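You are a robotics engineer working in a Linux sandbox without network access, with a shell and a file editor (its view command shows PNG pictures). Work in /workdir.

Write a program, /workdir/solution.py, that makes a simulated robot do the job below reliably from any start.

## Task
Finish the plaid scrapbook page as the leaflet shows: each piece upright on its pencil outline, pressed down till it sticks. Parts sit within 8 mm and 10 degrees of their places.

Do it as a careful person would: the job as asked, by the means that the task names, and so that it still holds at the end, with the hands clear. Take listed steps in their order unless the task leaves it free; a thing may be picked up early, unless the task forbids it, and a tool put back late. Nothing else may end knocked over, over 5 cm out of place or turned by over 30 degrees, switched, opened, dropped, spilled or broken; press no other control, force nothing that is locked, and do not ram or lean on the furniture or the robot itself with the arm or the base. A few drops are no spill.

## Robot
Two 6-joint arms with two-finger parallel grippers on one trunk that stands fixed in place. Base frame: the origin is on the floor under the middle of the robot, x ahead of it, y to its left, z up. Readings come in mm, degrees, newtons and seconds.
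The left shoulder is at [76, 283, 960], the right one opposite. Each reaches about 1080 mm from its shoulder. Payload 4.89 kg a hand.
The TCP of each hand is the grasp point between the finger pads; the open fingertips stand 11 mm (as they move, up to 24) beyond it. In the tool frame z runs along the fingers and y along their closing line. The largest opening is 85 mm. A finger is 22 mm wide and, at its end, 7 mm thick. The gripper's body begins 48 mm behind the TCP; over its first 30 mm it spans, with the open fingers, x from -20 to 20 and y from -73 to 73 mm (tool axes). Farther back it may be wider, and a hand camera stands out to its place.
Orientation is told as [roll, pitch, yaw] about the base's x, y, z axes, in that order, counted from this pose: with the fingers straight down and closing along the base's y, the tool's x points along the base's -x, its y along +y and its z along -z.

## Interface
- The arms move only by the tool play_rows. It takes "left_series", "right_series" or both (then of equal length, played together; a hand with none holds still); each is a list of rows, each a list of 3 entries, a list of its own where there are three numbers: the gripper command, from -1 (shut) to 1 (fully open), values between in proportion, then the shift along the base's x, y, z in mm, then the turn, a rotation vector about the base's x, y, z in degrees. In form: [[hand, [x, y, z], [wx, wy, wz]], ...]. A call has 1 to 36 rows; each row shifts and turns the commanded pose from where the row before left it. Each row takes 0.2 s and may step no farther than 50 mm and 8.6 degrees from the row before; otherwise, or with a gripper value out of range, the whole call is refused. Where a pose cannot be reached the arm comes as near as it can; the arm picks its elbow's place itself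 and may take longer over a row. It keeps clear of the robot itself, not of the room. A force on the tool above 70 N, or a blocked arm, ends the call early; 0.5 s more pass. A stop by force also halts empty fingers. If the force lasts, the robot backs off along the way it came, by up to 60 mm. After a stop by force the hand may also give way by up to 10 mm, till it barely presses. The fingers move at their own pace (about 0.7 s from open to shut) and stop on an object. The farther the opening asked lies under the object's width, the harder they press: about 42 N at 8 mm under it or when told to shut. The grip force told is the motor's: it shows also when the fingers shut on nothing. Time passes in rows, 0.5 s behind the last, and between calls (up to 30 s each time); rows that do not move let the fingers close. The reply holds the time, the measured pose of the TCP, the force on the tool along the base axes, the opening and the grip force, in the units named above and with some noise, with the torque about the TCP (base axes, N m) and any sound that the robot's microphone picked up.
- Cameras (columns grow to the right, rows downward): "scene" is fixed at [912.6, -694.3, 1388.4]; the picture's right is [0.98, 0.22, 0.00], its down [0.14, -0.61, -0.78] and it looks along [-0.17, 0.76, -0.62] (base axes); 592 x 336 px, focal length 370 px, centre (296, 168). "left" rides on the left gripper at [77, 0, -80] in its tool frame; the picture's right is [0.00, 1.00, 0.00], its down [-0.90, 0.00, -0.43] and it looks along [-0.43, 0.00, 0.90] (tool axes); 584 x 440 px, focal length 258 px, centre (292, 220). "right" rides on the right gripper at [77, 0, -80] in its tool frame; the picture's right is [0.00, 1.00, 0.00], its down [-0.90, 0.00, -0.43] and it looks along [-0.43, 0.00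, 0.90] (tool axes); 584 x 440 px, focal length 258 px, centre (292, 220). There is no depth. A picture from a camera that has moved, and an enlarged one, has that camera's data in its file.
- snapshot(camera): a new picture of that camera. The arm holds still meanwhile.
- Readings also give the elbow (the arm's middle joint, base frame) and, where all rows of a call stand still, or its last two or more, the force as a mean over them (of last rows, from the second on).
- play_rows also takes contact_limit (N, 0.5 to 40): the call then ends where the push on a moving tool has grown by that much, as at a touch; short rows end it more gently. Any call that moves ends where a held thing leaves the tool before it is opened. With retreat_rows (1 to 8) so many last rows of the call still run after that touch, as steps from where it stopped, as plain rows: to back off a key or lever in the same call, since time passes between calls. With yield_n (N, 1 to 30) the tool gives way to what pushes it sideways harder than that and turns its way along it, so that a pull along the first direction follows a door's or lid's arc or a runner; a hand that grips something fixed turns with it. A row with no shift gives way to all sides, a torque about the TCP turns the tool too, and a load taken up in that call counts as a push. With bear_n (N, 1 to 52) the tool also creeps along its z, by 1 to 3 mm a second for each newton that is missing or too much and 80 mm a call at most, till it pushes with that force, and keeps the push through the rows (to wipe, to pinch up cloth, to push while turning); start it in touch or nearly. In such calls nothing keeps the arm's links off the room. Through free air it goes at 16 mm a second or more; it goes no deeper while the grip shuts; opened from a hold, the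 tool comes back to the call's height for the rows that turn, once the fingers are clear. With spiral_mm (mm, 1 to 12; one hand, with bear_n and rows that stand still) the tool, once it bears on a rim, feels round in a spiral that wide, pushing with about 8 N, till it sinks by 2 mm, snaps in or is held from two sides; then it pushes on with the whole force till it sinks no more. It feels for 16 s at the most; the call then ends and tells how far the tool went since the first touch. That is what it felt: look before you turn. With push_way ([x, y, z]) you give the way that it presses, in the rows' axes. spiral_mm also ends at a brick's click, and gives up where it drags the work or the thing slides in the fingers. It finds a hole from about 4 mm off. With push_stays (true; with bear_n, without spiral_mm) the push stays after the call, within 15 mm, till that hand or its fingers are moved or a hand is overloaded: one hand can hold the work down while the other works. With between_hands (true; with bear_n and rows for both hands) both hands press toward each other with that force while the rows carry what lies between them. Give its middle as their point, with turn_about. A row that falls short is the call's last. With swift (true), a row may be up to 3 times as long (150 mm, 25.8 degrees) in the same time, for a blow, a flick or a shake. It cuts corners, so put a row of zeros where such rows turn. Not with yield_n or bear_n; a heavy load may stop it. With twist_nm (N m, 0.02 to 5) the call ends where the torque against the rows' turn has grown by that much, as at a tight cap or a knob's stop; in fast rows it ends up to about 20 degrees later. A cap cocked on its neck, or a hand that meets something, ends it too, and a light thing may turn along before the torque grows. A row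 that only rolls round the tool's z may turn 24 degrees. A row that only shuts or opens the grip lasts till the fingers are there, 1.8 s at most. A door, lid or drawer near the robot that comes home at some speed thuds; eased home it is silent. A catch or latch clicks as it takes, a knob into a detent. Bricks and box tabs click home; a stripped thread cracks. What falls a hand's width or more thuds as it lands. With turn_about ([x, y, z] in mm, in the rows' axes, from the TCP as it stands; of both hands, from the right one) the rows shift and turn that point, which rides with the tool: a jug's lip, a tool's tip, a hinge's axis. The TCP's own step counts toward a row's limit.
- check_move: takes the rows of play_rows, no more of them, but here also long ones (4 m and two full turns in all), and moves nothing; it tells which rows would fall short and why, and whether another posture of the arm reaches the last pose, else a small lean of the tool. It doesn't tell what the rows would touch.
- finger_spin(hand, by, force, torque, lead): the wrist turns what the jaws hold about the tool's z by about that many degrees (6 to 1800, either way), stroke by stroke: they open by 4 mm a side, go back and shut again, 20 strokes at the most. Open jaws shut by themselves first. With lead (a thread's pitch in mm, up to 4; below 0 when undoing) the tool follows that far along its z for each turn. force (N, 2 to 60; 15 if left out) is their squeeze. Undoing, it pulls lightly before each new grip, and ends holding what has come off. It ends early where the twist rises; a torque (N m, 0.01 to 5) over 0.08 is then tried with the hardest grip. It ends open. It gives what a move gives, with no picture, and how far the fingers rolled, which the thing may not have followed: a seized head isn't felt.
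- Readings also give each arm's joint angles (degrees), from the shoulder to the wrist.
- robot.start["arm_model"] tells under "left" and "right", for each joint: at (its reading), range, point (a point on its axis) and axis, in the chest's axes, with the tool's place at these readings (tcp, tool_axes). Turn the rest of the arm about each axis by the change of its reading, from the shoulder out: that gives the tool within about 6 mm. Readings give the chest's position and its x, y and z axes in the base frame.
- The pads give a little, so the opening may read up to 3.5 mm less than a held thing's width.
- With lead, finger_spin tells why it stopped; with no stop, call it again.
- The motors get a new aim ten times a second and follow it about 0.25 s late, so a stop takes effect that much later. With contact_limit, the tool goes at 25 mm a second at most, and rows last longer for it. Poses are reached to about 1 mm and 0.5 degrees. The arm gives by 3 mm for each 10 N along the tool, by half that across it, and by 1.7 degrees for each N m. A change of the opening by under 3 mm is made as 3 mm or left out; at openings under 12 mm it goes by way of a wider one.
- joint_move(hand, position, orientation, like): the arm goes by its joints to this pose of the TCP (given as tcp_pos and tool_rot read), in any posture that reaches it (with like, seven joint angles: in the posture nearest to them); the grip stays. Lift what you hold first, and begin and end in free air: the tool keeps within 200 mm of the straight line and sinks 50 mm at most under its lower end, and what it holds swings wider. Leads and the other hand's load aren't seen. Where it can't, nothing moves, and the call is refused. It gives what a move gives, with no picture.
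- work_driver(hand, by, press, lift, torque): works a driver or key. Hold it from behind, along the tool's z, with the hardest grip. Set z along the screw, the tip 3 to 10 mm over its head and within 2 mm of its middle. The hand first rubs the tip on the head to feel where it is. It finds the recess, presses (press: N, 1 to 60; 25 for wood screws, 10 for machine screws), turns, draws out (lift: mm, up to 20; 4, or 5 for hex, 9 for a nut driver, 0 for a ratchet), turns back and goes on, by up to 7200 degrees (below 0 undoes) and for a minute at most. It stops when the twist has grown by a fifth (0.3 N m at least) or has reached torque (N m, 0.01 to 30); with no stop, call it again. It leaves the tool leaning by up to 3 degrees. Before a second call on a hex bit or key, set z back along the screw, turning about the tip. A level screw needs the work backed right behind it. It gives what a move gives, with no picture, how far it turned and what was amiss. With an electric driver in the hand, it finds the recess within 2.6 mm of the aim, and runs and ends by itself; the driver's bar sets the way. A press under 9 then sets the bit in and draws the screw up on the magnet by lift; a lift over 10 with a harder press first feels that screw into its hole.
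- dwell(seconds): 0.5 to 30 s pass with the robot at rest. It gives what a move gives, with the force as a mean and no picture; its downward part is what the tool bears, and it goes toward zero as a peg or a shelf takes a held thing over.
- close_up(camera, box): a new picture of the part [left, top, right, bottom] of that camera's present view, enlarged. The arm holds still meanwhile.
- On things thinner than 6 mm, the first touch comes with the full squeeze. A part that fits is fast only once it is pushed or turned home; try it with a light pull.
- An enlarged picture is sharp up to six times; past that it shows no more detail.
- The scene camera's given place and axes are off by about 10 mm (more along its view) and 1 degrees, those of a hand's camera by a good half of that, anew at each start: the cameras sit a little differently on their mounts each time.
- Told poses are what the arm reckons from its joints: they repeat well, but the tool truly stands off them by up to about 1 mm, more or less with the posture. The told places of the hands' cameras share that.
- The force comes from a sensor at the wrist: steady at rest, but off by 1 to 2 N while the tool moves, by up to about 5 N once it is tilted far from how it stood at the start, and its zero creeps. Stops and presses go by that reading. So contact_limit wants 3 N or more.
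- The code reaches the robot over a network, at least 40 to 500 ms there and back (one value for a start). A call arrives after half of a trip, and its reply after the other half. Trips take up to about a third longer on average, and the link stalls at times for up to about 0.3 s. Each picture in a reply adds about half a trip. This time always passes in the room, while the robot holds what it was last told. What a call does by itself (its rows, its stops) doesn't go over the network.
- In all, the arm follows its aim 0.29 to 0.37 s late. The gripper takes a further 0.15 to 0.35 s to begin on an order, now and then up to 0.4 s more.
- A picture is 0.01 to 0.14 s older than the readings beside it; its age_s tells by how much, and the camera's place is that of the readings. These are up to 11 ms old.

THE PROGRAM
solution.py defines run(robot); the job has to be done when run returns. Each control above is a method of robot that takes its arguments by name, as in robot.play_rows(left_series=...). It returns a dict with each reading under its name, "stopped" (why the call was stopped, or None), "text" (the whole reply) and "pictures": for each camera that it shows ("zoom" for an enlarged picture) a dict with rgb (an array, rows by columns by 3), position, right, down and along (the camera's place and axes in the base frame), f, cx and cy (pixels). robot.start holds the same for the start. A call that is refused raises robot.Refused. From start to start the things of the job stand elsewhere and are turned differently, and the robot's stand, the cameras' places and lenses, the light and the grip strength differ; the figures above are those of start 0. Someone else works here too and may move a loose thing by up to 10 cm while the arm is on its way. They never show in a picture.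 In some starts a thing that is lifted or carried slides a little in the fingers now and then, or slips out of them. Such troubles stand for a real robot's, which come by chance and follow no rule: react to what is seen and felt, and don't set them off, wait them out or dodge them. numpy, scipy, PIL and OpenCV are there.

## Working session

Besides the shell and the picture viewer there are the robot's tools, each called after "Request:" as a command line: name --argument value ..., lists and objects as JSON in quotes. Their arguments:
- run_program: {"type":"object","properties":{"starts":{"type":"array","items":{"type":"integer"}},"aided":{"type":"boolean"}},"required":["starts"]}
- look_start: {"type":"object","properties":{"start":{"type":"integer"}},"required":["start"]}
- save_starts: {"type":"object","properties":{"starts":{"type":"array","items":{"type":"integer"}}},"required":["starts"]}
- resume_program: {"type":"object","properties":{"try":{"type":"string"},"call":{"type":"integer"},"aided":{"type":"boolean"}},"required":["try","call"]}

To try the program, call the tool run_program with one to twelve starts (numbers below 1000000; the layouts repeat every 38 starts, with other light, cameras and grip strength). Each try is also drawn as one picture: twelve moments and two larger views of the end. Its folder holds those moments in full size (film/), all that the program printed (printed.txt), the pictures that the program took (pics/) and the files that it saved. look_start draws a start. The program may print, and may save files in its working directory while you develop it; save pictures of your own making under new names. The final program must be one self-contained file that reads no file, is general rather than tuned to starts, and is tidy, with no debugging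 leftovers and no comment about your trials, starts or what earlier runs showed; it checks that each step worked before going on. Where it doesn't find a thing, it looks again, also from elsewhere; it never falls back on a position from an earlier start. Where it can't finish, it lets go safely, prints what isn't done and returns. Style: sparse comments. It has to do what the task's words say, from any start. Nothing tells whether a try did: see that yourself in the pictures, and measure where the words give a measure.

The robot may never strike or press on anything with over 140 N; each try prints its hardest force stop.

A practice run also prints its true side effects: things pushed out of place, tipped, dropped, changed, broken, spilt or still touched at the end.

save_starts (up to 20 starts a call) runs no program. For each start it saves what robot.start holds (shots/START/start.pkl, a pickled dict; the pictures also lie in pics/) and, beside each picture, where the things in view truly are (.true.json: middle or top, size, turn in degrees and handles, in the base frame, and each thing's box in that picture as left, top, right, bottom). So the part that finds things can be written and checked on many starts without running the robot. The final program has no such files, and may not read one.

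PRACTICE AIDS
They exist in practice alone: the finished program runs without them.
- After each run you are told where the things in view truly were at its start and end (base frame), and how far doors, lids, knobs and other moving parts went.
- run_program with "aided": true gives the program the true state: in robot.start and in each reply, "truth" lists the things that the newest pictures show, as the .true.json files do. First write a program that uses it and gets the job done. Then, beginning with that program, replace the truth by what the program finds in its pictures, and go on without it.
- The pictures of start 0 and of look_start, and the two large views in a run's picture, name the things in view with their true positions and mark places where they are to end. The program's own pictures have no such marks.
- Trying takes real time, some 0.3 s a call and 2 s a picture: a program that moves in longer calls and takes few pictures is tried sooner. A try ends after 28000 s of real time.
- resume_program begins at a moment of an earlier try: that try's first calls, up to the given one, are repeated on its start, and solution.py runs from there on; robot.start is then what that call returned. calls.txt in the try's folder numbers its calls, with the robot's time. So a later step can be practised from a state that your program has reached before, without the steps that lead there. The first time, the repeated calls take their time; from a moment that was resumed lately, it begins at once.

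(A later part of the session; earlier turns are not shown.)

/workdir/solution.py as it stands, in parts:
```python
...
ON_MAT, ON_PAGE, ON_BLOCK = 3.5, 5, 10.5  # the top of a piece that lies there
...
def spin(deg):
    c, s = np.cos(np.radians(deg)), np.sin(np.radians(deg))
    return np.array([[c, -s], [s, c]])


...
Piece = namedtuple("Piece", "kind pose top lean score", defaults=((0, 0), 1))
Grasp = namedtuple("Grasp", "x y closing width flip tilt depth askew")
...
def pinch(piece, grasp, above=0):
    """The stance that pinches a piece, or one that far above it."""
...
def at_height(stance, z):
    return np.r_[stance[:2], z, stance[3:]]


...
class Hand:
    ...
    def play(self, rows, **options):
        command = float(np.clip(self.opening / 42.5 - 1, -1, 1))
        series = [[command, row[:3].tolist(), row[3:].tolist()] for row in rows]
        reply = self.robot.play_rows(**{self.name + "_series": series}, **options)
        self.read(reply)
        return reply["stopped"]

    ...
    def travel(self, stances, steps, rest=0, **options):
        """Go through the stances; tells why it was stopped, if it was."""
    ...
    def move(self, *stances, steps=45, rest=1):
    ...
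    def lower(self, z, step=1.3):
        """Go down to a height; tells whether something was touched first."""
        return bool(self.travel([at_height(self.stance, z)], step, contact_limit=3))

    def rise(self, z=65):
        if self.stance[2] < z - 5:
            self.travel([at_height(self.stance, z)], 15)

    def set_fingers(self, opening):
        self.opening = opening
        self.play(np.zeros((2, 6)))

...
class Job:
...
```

View /workdir/pics/tile.png

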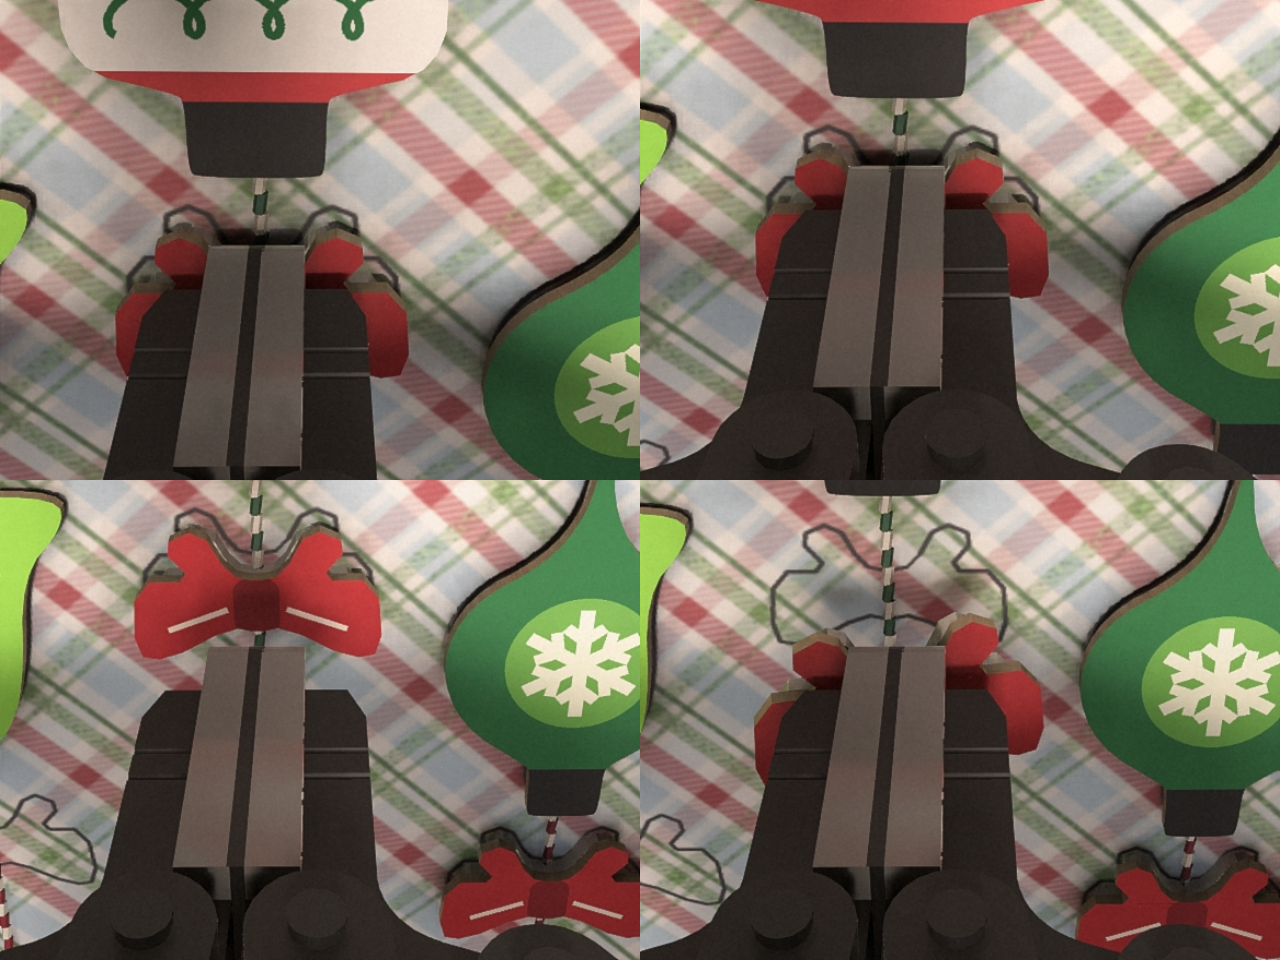

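```bash
cd /workdir; cat > dev/e19.py <<'EOF'


def run(robot):
    np.set_printoptions(suppress=True, precision=1, linewidth=200)
    job = Job(robot)
    hand = job.hand = job.left
    hand.floor = 747.1
    hand.opening = 0
    job.page = np.r_[np.array([972, -180]) - spin(-45) @ [299.3, 107.9], -45]
    hand.play(np.array([[0, 0, 2., 0, 0, 0]] * 9))
    hand.rise()
    def truth():
        return {t["name"] + str(i): t for i, t in enumerate(robot.snapshot(camera="scene")["truth"])}
    def near(xy):
        ts = [t for t in robot.snapshot(camera="left")["truth"] if np.hypot(*(np.array(t["centre"][:2]) - xy)) < 90]
        return "; ".join(f'{t["name"][-6:]} {t["foot_top_z"]} {t["tilt"]}' for t in ts)
    for kind, xy, grasp in (("bow", (732, -98), Grasp(0, 0, 90, 21, 0, 0, 3.5, 0)), ("bow", (740, -19), Grasp(0, 3, 0, 38, 0, 0, 3.5, 0)), ("striped ornament", (695, -135), Grasp(0, 1, 0, 42, 0, 0, 3.5, 0))):
        piece = Piece(kind, np.r_[xy, -45.], ON_PAGE)
        if grasp.closing == 90:
            grasp = grasp._replace(closing=0, width=38, y=3, depth=3)
        stance = pinch(piece, grasp)
        hand.opening = grasp.width + 4
        hand.move(at_height(stance, 65), at_height(stance, stance[2] + 10), steps=(40, 8))
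        print(hand.travel([stance], 2, contact_limit=4))
        hand.set_fingers(grasp.width - 5)
        print(kind, "gap", hand.gap, hand.force, hand.stance)
        for i in range(9):
            hand.play(np.array([[0, 0, 1.5, 0, 0, 0], [0] * 6, [0] * 6]))
            print("  ", round(hand.stance[2] - stance[2], 1), hand.force, hand.gap, near(np.array(xy)))
        hand.lower(stance[2], 1.5)
        hand.set_fingers(grasp.width + 4)
        hand.rise()
EOF
cat dev/sol_v8.py dev/e19.py > solution.py
```

```text
(no output)
```

Request:
resume_program --try "060_start507" --call 154 --aided true

```text
start 507: the program ran to its end; ended at 432 s after 74 calls; force stops 0; side effects: none; picture: runs/064_start507/film.png
truly, at the start (base frame, mm): chipboard bauble middle [566.0, 219.0, 755.0], turned -45.0 degrees; striped ornament middle [492.0, 145.0, 755.0], turned -45.0 degrees; chipboard bell middle [417.0, 71.0, 755.0], turned -45.0 degrees; chipboard bow middle [611.0, 166.0, 755.0], turned -45.0 degrees; chipboard bow middle [541.0, 95.0, 755.0], turned -45.0 degrees; chipboard bow middle [470.0, 25.0, 755.0], turned -45.0 degrees; matted snapshot middle [474.0, 269.0, 755.0], turned -45.0 degrees; matted snapshot middle [371.0, 166.0, 755.0], turned -45.0 degrees; title banner middle [972.0, -180.0, 755.0], turned -45.0 degrees; letter j tile middle [933.0, -269.0, 755.0], turned -45.0 degrees; letter u tile middle [841.0, -177.0, 755.0], turned -45.0 degrees; letter l tile middle [979.0, -315.0, 755.0], turned -45.0 degrees; letter y tile middle [887.0, -223.0, 755.0], turned -45.0 degrees; date tag middle [788.0, -272.0, 755.0], turned -45.0 degrees; snowflake disc middle [856.0, -339.0, 755.0], turned -45.0 degrees; snowflake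 disc middle [904.0, -387.0, 755.0], turned -45.0 degrees
truly, at the end (base frame, mm): chipboard bauble middle [704.0, -56.0, 750.0], turned -45.0 degrees; striped ornament middle [695.0, -135.0, 751.0], turned -45.0 degrees; chipboard bell middle [770.0, -128.0, 751.0], turned -45.0 degrees; chipboard bow middle [740.0, -19.0, 751.0], turned -45.0 degrees; chipboard bow middle [732.0, -97.0, 750.0], turned -44.0 degrees; chipboard bow middle [470.0, 25.0, 755.0], turned -45.0 degrees; matted snapshot middle [665.0, 97.0, 750.0], turned -40.0 degrees; matted snapshot middle [709.0, 41.0, 750.0], turned -49.0 degrees; title banner middle [972.0, -180.0, 755.0], turned -45.0 degrees; letter j tile middle [933.0, -269.0, 755.0], turned -45.0 degrees; letter u tile middle [842.0, -177.0, 755.0], turned -45.0 degrees; letter l tile middle [979.0, -315.0, 755.0], turned -45.0 degrees; letter y tile middle [887.0, -223.0, 755.0], turned -45.0 degrees; date tag middle [788.0, -272.0, 755.0], turned -45.0 degrees; snowflake disc middle [856.0, -339.0, 755.0], turned -45.0 degrees; snowflake disc middle [904.0, -388.0, 755.0], turned -45.0 degrees
 rd bow [761.0, 766.0] 0
None
bow gap 37.4 [ 0.4  0.8 -0.3] [742.1 -16.7  24.8  -0.2  -0.3  44.7]
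   1.5 [-0.6  0.8 -0.5] 37.4 bauble [748.0, 753.0] 0; rd bow [749.0, 754.0] 0; rd bow [748.0, 753.0] 0; apshot [748.0, 753.0] 0
   3.5 [ 0.3  0.5 -0.5] 37.4 bauble [748.0, 753.0] 0; rd bow [751.0, 756.0] 0; rd bow [748.0, 753.0] 0; apshot [748.0, 753.0] 0
   4.6 [-0.1  0.3 -0.7] 37.4 bauble [748.0, 753.0] 0; rd bow [752.0, 757.0] 0; rd bow [748.0, 753.0] 0; apshot [748.0, 753.0] 0
   6.6 [ 0.   1.  -0.6] 37.4 bauble [748.0, 753.0] 0; rd bow [754.0, 759.0] 0; rd bow [748.0, 753.0] 0; apshot [748.0, 753.0] 0
   7.6 [ 0.1  1.1 -0.8] 37.4 bauble [748.0, 753.0] 0; rd bow [755.0, 760.0] 0; rd bow [748.0, 753.0] 0; apshot [748.0, 753.0] 0
   9.7 [-0.9  0.8 -0.7] 37.4 bauble [748.0, 753.0] 0; rd bow [757.0, 762.0] 0; rd bow [748.0, 753.0] 0; apshot [748.0, 753.0] 0
   10.7 [-0.5  0.8 -0.5] 37.4 bauble [748.0, 753.0] 0; rd bow [758.0, 763.0] 0; rd bow [748.0, 753.0] 0; apshot [748.0, 753.0] 0
   12.6 [-0.4  1.1 -0.8] 37.4 bauble [748.0, 753.0] 0; rd bow [760.0, 765.0] 0; rd bow [748.0, 753.0] 0; apshot [748.0, 753.0] 0
   13.6 [-0.7  0.7 -1. ] 37.4 bauble [748.0, 753.0] 0; rd bow [761.0, 766.0] 0; rd bow [748.0, 753.0] 0; apshot [748.0, 753.0] 0
None
striped ornament gap 41.7 [-0.3  1.1 -0.2] [ 695.6 -133.9   24.7    0.2    0.    45.2]
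   1.9 [ 0.3  0.8 -0.3] 41.7 bauble [748.0, 753.0] 0; nament [749.0, 754.0] 0; d bell [748.0, 753.0] 0; rd bow [748.0, 753.0] 0
   3.7 [-0.9  0.2 -0.5] 41.7 bauble [748.0, 753.0] 0; nament [751.0, 756.0] 0; d bell [748.0, 753.0] 0; rd bow [748.0, 753.0] 0
   4.9 [-0.2  1.  -0.6] 41.7 bauble [748.0, 753.0] 0; nament [752.0, 757.0] 0; d bell [748.0, 753.0] 0; rd bow [748.0, 753.0] 0
   6.9 [ 0.   0.2 -0.5] 41.7 bauble [748.0, 753.0] 0; nament [754.0, 759.0] 0; d bell [748.0, 753.0] 0; rd bow [748.0, 753.0] 0
   7.7 [ 0.2  0.  -0.6] 41.7 bauble [748.0, 753.0] 0; nament [755.0, 760.0] 0; d bell [748.0, 753.0] 0; rd bow [748.0, 753.0] 0
   9.7 [-0.7  0.1  0. ] 41.7 bauble [748.0, 753.0] 0; nament [757.0, 762.0] 0; d bell [748.0, 753.0] 0; rd bow [748.0, 753.0] 0
   10.5 [-1.1  0.1 -0.2] 41.7 bauble [748.0, 753.0] 0; nament [758.0, 763.0] 0; d bell [748.0, 753.0] 0; rd bow [748.0, 753.0] 0
   12.8 [-0.9  0.5  0.1] 41.7 bauble [748.0, 753.0] 0; nament [760.0, 765.0] 0; d bell [748.0, 753.0] 0; rd bow [748.0, 753.0] 0
   13.6 [-0.4  0.3 -0.2] 41.7 bauble [748.0, 753.0] 0; nament [761.0, 766.0] 0; d bell [748.0, 753.0] 0; rd bow [748.0, 753.0] 0
```

```bash
cd /workdir; ls runs | awk -F_ '{print $1}' | uniq -c | awk '{printf "%s(%s) ", $2,$1}'; echo; for f in dev/e[1-9].py dev/e1[0-6].py; do echo "== $f $(wc -l <$f)"; grep -n 'bear_n\|nudge\|push\|#' $f | head -6 | cut -c1-190; done
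```

```text
002(1) 004(1) 005(1) 006(1) 007(1) 008(1) 009(1) 010(1) 011(1) 012(2) 013(1) 014(1) 015(8) 016(2) 017(2) 018(1) 019(8) 020(12) 021(1) 022(1) 023(1) 024(1) 025(1) 026(1) 027(1) 028(1) 029(1) 030(1) 031(6) 032(2) 033(2) 034(1) 035(1) 036(1) 037(3) 038(1) 039(1) 040(3) 041(1) 042(1) 043(1) 044(4) 045(4) 046(12) 047(1) 048(1) 049(2) 050(1) 051(12) 052(2) 053(1) 056(1) 057(1) 058(1) 059(2) 060(12) 061(1) 062(1) 063(1) 064(1) 
== dev/e1.py 25
19:    # leaflet
== dev/e2.py 49
== dev/e3.py 29
== dev/e4.py 40
29:                a.go(rest=5,bear_n=F); a.sync()
== dev/e5.py 53
20:            a.go(rest=5,bear_n=F); a.sync()
== dev/e6.py 43
19:        a.go(rest=rows,bear_n=F); a.sync()
21:    def nudge(name,start,d,n=6):
35:    nudge('snapshot',(-113+28.6+7+2,88+3),(-1,0))
38:    nudge('snapshot',(-43+28.6+7+2,80-2.5),(-1,0))
41:    nudge('bauble',(22+21+7+2,10.5),(-1,0))
== dev/e7.py 61
19:        r=a.go(rest=rows,bear_n=F,quiet=True); a.sync()
32:    R.go(rest=5,bear_n=45,push_stays=True)
== dev/e8.py 52
18:        r=a.go(rest=rows,bear_n=F,quiet=True); a.sync()
27:    def nudge(s,n=3,d=2):
42:    s=1; u,v,_=nudge(s)
44:        press((u,v+3),F); s=-s; u,v,_=nudge(s)
47:    R.go(rest=5,bear_n=45,push_stays=True)
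48:    u,v,_=nudge(-s,10,1)
== dev/e9.py 24
== dev/e10.py 50
== dev/e11.py 14
== dev/e12.py 25
== dev/e13.py 75
3:def roll_off(job, plan, push, angle=10):
9:        lift = grasp.width / 2 * np.sin(np.radians(a)) - push
33:        hand.play(np.zeros((6, 6)), bear_n=25)
== dev/e14.py 48
== dev/e15.py 13
== dev/e16.py 45
25:             ("way .15", rows(0, 0, 1), {"push_way": [*(-.15 * out), -1]}),
26:             ("way .25", rows(0, 0, 1), {"push_way": [*(-.25 * out), -1]}),
27:             ("way .35", rows(0, 0, 1), {"push_way": [*(-.35 * out), -1]}),
28:             ("way .5", rows(0, 0, 1), {"push_way": [*(-.5 * out), -1]}),
35:            stopped = hand.play(series, bear_n=PRESS_FORCE, **{k: [float(x) for x in v] if isinstance(v, list) else v for k, v in options.items()})
```

```bash
cd /workdir; head -c 2500 runs/064_start507/printed.txt; for d in runs/05[2-8]*; do echo "== $d"; head -c 900 $d/printed.txt; done
```

```text
None
bow gap 37.4 [-0.1  0.7 -0.4] [734.  -95.8  25.2   0.1   0.1  44.8]
   1.4 [-0.1  1.4 -0.5] 37.4 bauble [748.0, 753.0] 0; nament [748.0, 753.0] 0; d bell [748.0, 753.0] 0; rd bow [748.0, 753.0] 0; rd bow [749.0, 754.0] 0
   2.2 [ 0.2  0.9 -0.6] 37.4 bauble [748.0, 753.0] 0; nament [748.0, 753.0] 0; d bell [748.0, 753.0] 0; rd bow [748.0, 753.0] 0; rd bow [750.0, 755.0] 0
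   4.4 [-0.2  1.  -0.9] 37.4 bauble [748.0, 753.0] 0; nament [748.0, 753.0] 0; d bell [748.0, 753.0] 0; rd bow [748.0, 753.0] 0; rd bow [752.0, 757.0] 0
   5.3 [-0.2  0.2 -0.8] 37.4 bauble [748.0, 753.0] 0; nament [748.0, 753.0] 0; d bell [748.0, 753.0] 0; rd bow [748.0, 753.0] 0; rd bow [753.0, 758.0] 0
   7.4 [ 0.   0.4 -0.7] 37.4 bauble [748.0, 753.0] 0; nament [748.0, 753.0] 0; d bell [748.0, 753.0] 0; rd bow [748.0, 753.0] 0; rd bow [755.0, 760.0] 0
   8.4 [-0.4  0.5 -0.5] 37.4 bauble [748.0, 753.0] 0; nament [748.0, 753.0] 0; d bell [748.0, 753.0] 0; rd bow [748.0, 753.0] 0; rd bow [756.0, 761.0] 0
   10.2 [-0.2  0.7 -0.6] 37.4 bauble [748.0, 753.0] 0; nament [748.0, 753.0] 0; d bell [748.0, 753.0] 0; rd bow [748.0, 753.0] 0; rd bow [758.0, 763.0] 0
   11.4 [-0.5  0.7 -0.2] 37.4 bauble [748.0, 753.0] 0; nament [748.0, 753.0] 0; d bell [748.0, 753.0] 0; rd bow [748.0, 753.0] 0; rd bow [759.0, 764.0] 0
   13.3 [ 0.2  0.3 -1.2] 37.4 bauble [748.0, 753.0] 0; nament [748.0, 753.0] 0; d bell [748.0, 753.0] 0; rd bow [748.0, 753.0] 0; rd bow [761.0, 766.0] 0
None
bow gap 37.4 [ 0.4  0.8 -0.3] [742.1 -16.7  24.8  -0.2  -0.3  44.7]
   1.5 [-0.6  0.8 -0.5] 37.4 bauble [748.0, 753.0] 0; rd bow [749.0, 754.0] 0; rd bow [748.0, 753.0] 0; apshot [748.0, 753.0] 0
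   3.5 [ 0.3  0.5 -0.5] 37.4 bauble [748.0, 753.0] 0; rd bow [751.0, 756.0] 0; rd bow [748.0, 753.0] 0; apshot [748.0, 753.0] 0
   4.6 [-0.1  0.3 -0.7] 37.4 bauble [748.0, 753.0] 0; rd bow [752.0, 757.0] 0; rd bow [748.0, 753.0] 0; apshot [748.0, 753.0] 0
   6.6 [ 0.   1.  -0.6] 37.4 bauble [748.0, 753.0] 0; rd bow [754.0, 759.0] 0; rd bow [748.0, 753.0] 0; apshot [748.0, 753.0] 0
   7.6 [ 0.1  1.1 -0.8] 37.4 bauble [748.0, 753.0] 0; rd bow [755.0, 760.0] 0; rd bow [748.0, 753.0] 0; apshot [748.0, 753.0] 0
   9.7 [-0.9  0.8 -0.7] 37.4 bauble [748.0, 753.0] 0; rd bow [757.0, 762.0] 0; rd bow [748.0, 753.0] 0; apshot [748.0, 753.0] 0
   10.7 [-0.5  0.8 -0.5] 37.4 bauble [748.0, 753.0] 0; rd bow [758.0, 763.0] 0; rd bow [748.0, 753.0] 0; apshot [748.0, 753.0] 0
   12.6 [-0.4  1.1 -0.8] 37.4 bauble [748.0, 753.0] 0; rd bow [760.0, 765.0] == runs/052_start300
bow: it slipped out of the fingers
tag: it wasn't found where a hand can take it
tag: it wasn't found where a hand can take it
tag: it wasn't found where a hand can take it
tag: it wasn't found where a hand can take it
tag: it slipped out of the fingers
All pieces are pressed down on their outlines.
== runs/052_start306
All pieces are pressed down on their outlines.
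== runs/053_start306
time_s: 176.8
left_tcp_pos: [387.7, 325.3, 814.6]
left_tool_rot: [-0.1, 0.1, -135.1]
left_wrist_force: [0.2, -0.1, 0.1]
left_mean force: [0.15, -0.06, 0.23]
left_moment: [0.02, 0.02, -0.01]
left_finger_gap: 72.9
left_grip_force: 0.0
left_joint angles: [-6.9, 0.0, 0.0, 147.0, 147.0, 90.1, -142.0]
left_elbow: [61.1, 413.0, 1385.0]
right_tcp_pos: [400.1, -330.0, 1100.3]
right_tool_rot: [-0.3, -0.1, 0.2]
right_wrist_force: [0.5, -0.1, 0.2]
right_mean force: [0.39, -0.12, -0.2]
right_moment: [0.01, 0.07, 0.0]
right_finger_gap: 85.2
right_grip_force: 0.1
right_joint angles: [-7.3, -23.1, 0.0, 114.4, 91.4, 90.3, -7.6]
right_elbow: [-104.0, -392.0, 1351.0]
left joints allow a turn about the tool's z of: [30.0, -310.0]
chest position: [0.0, -0.0, 960.1]
chest axes: [[1.0, 0.0, 0.0], [0.0, 1.0, 0.0], [0.0, 0.0, 1.0]]
{'left_tcp_pos': [387.8, 325.3, 814.6], 'left_finger_gap': 72.9, 'left_grip_force== runs/056_start306
time_s: 183.2
left_tcp_pos: [388.8, 326.4, 778.4]
left_tool_rot: [0.1, -0.5, -135.2]
left_wrist_force: [-0.8, 1.6, 2.5]
left_mean force: [-0.55, 0.42, 2.37]
left_moment: [-0.09, 0.05, -0.02]
left_finger_gap: 47.7
left_grip_force: 1.4
left_joint angles: [-7.5, 8.1, 0.0, 148.5, 156.3, 89.7, -142.7]
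left_elbow: [120.1, 421.0, 1381.0]
right_tcp_pos: [400.1, -330.1, 1100.3]
right_tool_rot: [-0.3, -0.1, 0.2]
right_wrist_fo
{'left_tcp_pos': [388.7, 326.5, 778.1], 'left_finger_gap': 52.8, 'left_grip_force': 0.6, 'left_wrist_force': [-0.5, 0.0, 2.8]}
== runs/057_start306
time_s: 180.7
left_tcp_pos: [388.8, 325.4, 775.3]
left_tool_rot: [-0.1, 0.1, -135.1]
left_wrist_force: [0.2, -0.2, 0.3]
left_moment: [0.04, 0.04, 0.01]
left_finger_gap: 72.9
left_grip_force: 0.1
left_joint angles: [-6.9, 8.9, 0.0, 148.8, 157.7, 90.1, -142.0]
left_elbow: [126.1, 421.1, 1380.0]
 None chest axes: [[1.0, 0.0, 0.0], [0.0, 1.0, 0.0], [0.0, 0.0, 1.0]]
== runs/058_start306
time_s: 178.9
left_tcp_pos: [389.7, 325.8, 783.8]
left_tool_rot: [-0.1, 0.1, -135.1]
left_wrist_force: [-0.1, 0.7, 1.4]
left_moment: [-0.11, -0.01, 0.0]
left_finger_gap: 72.9
left_grip_force: 0.1
left_joint angles: [-7.0, 7.0, 0.0, 148.3, 155.3, 90.1, -142.0]
left_elbow: [112.1, 419.1, 1382.0]
 None chest axes: [[1.0, 0.0, 0.0], [0.0, 1.0, 0.0], [0.0, 0.0, 1.0]]
```

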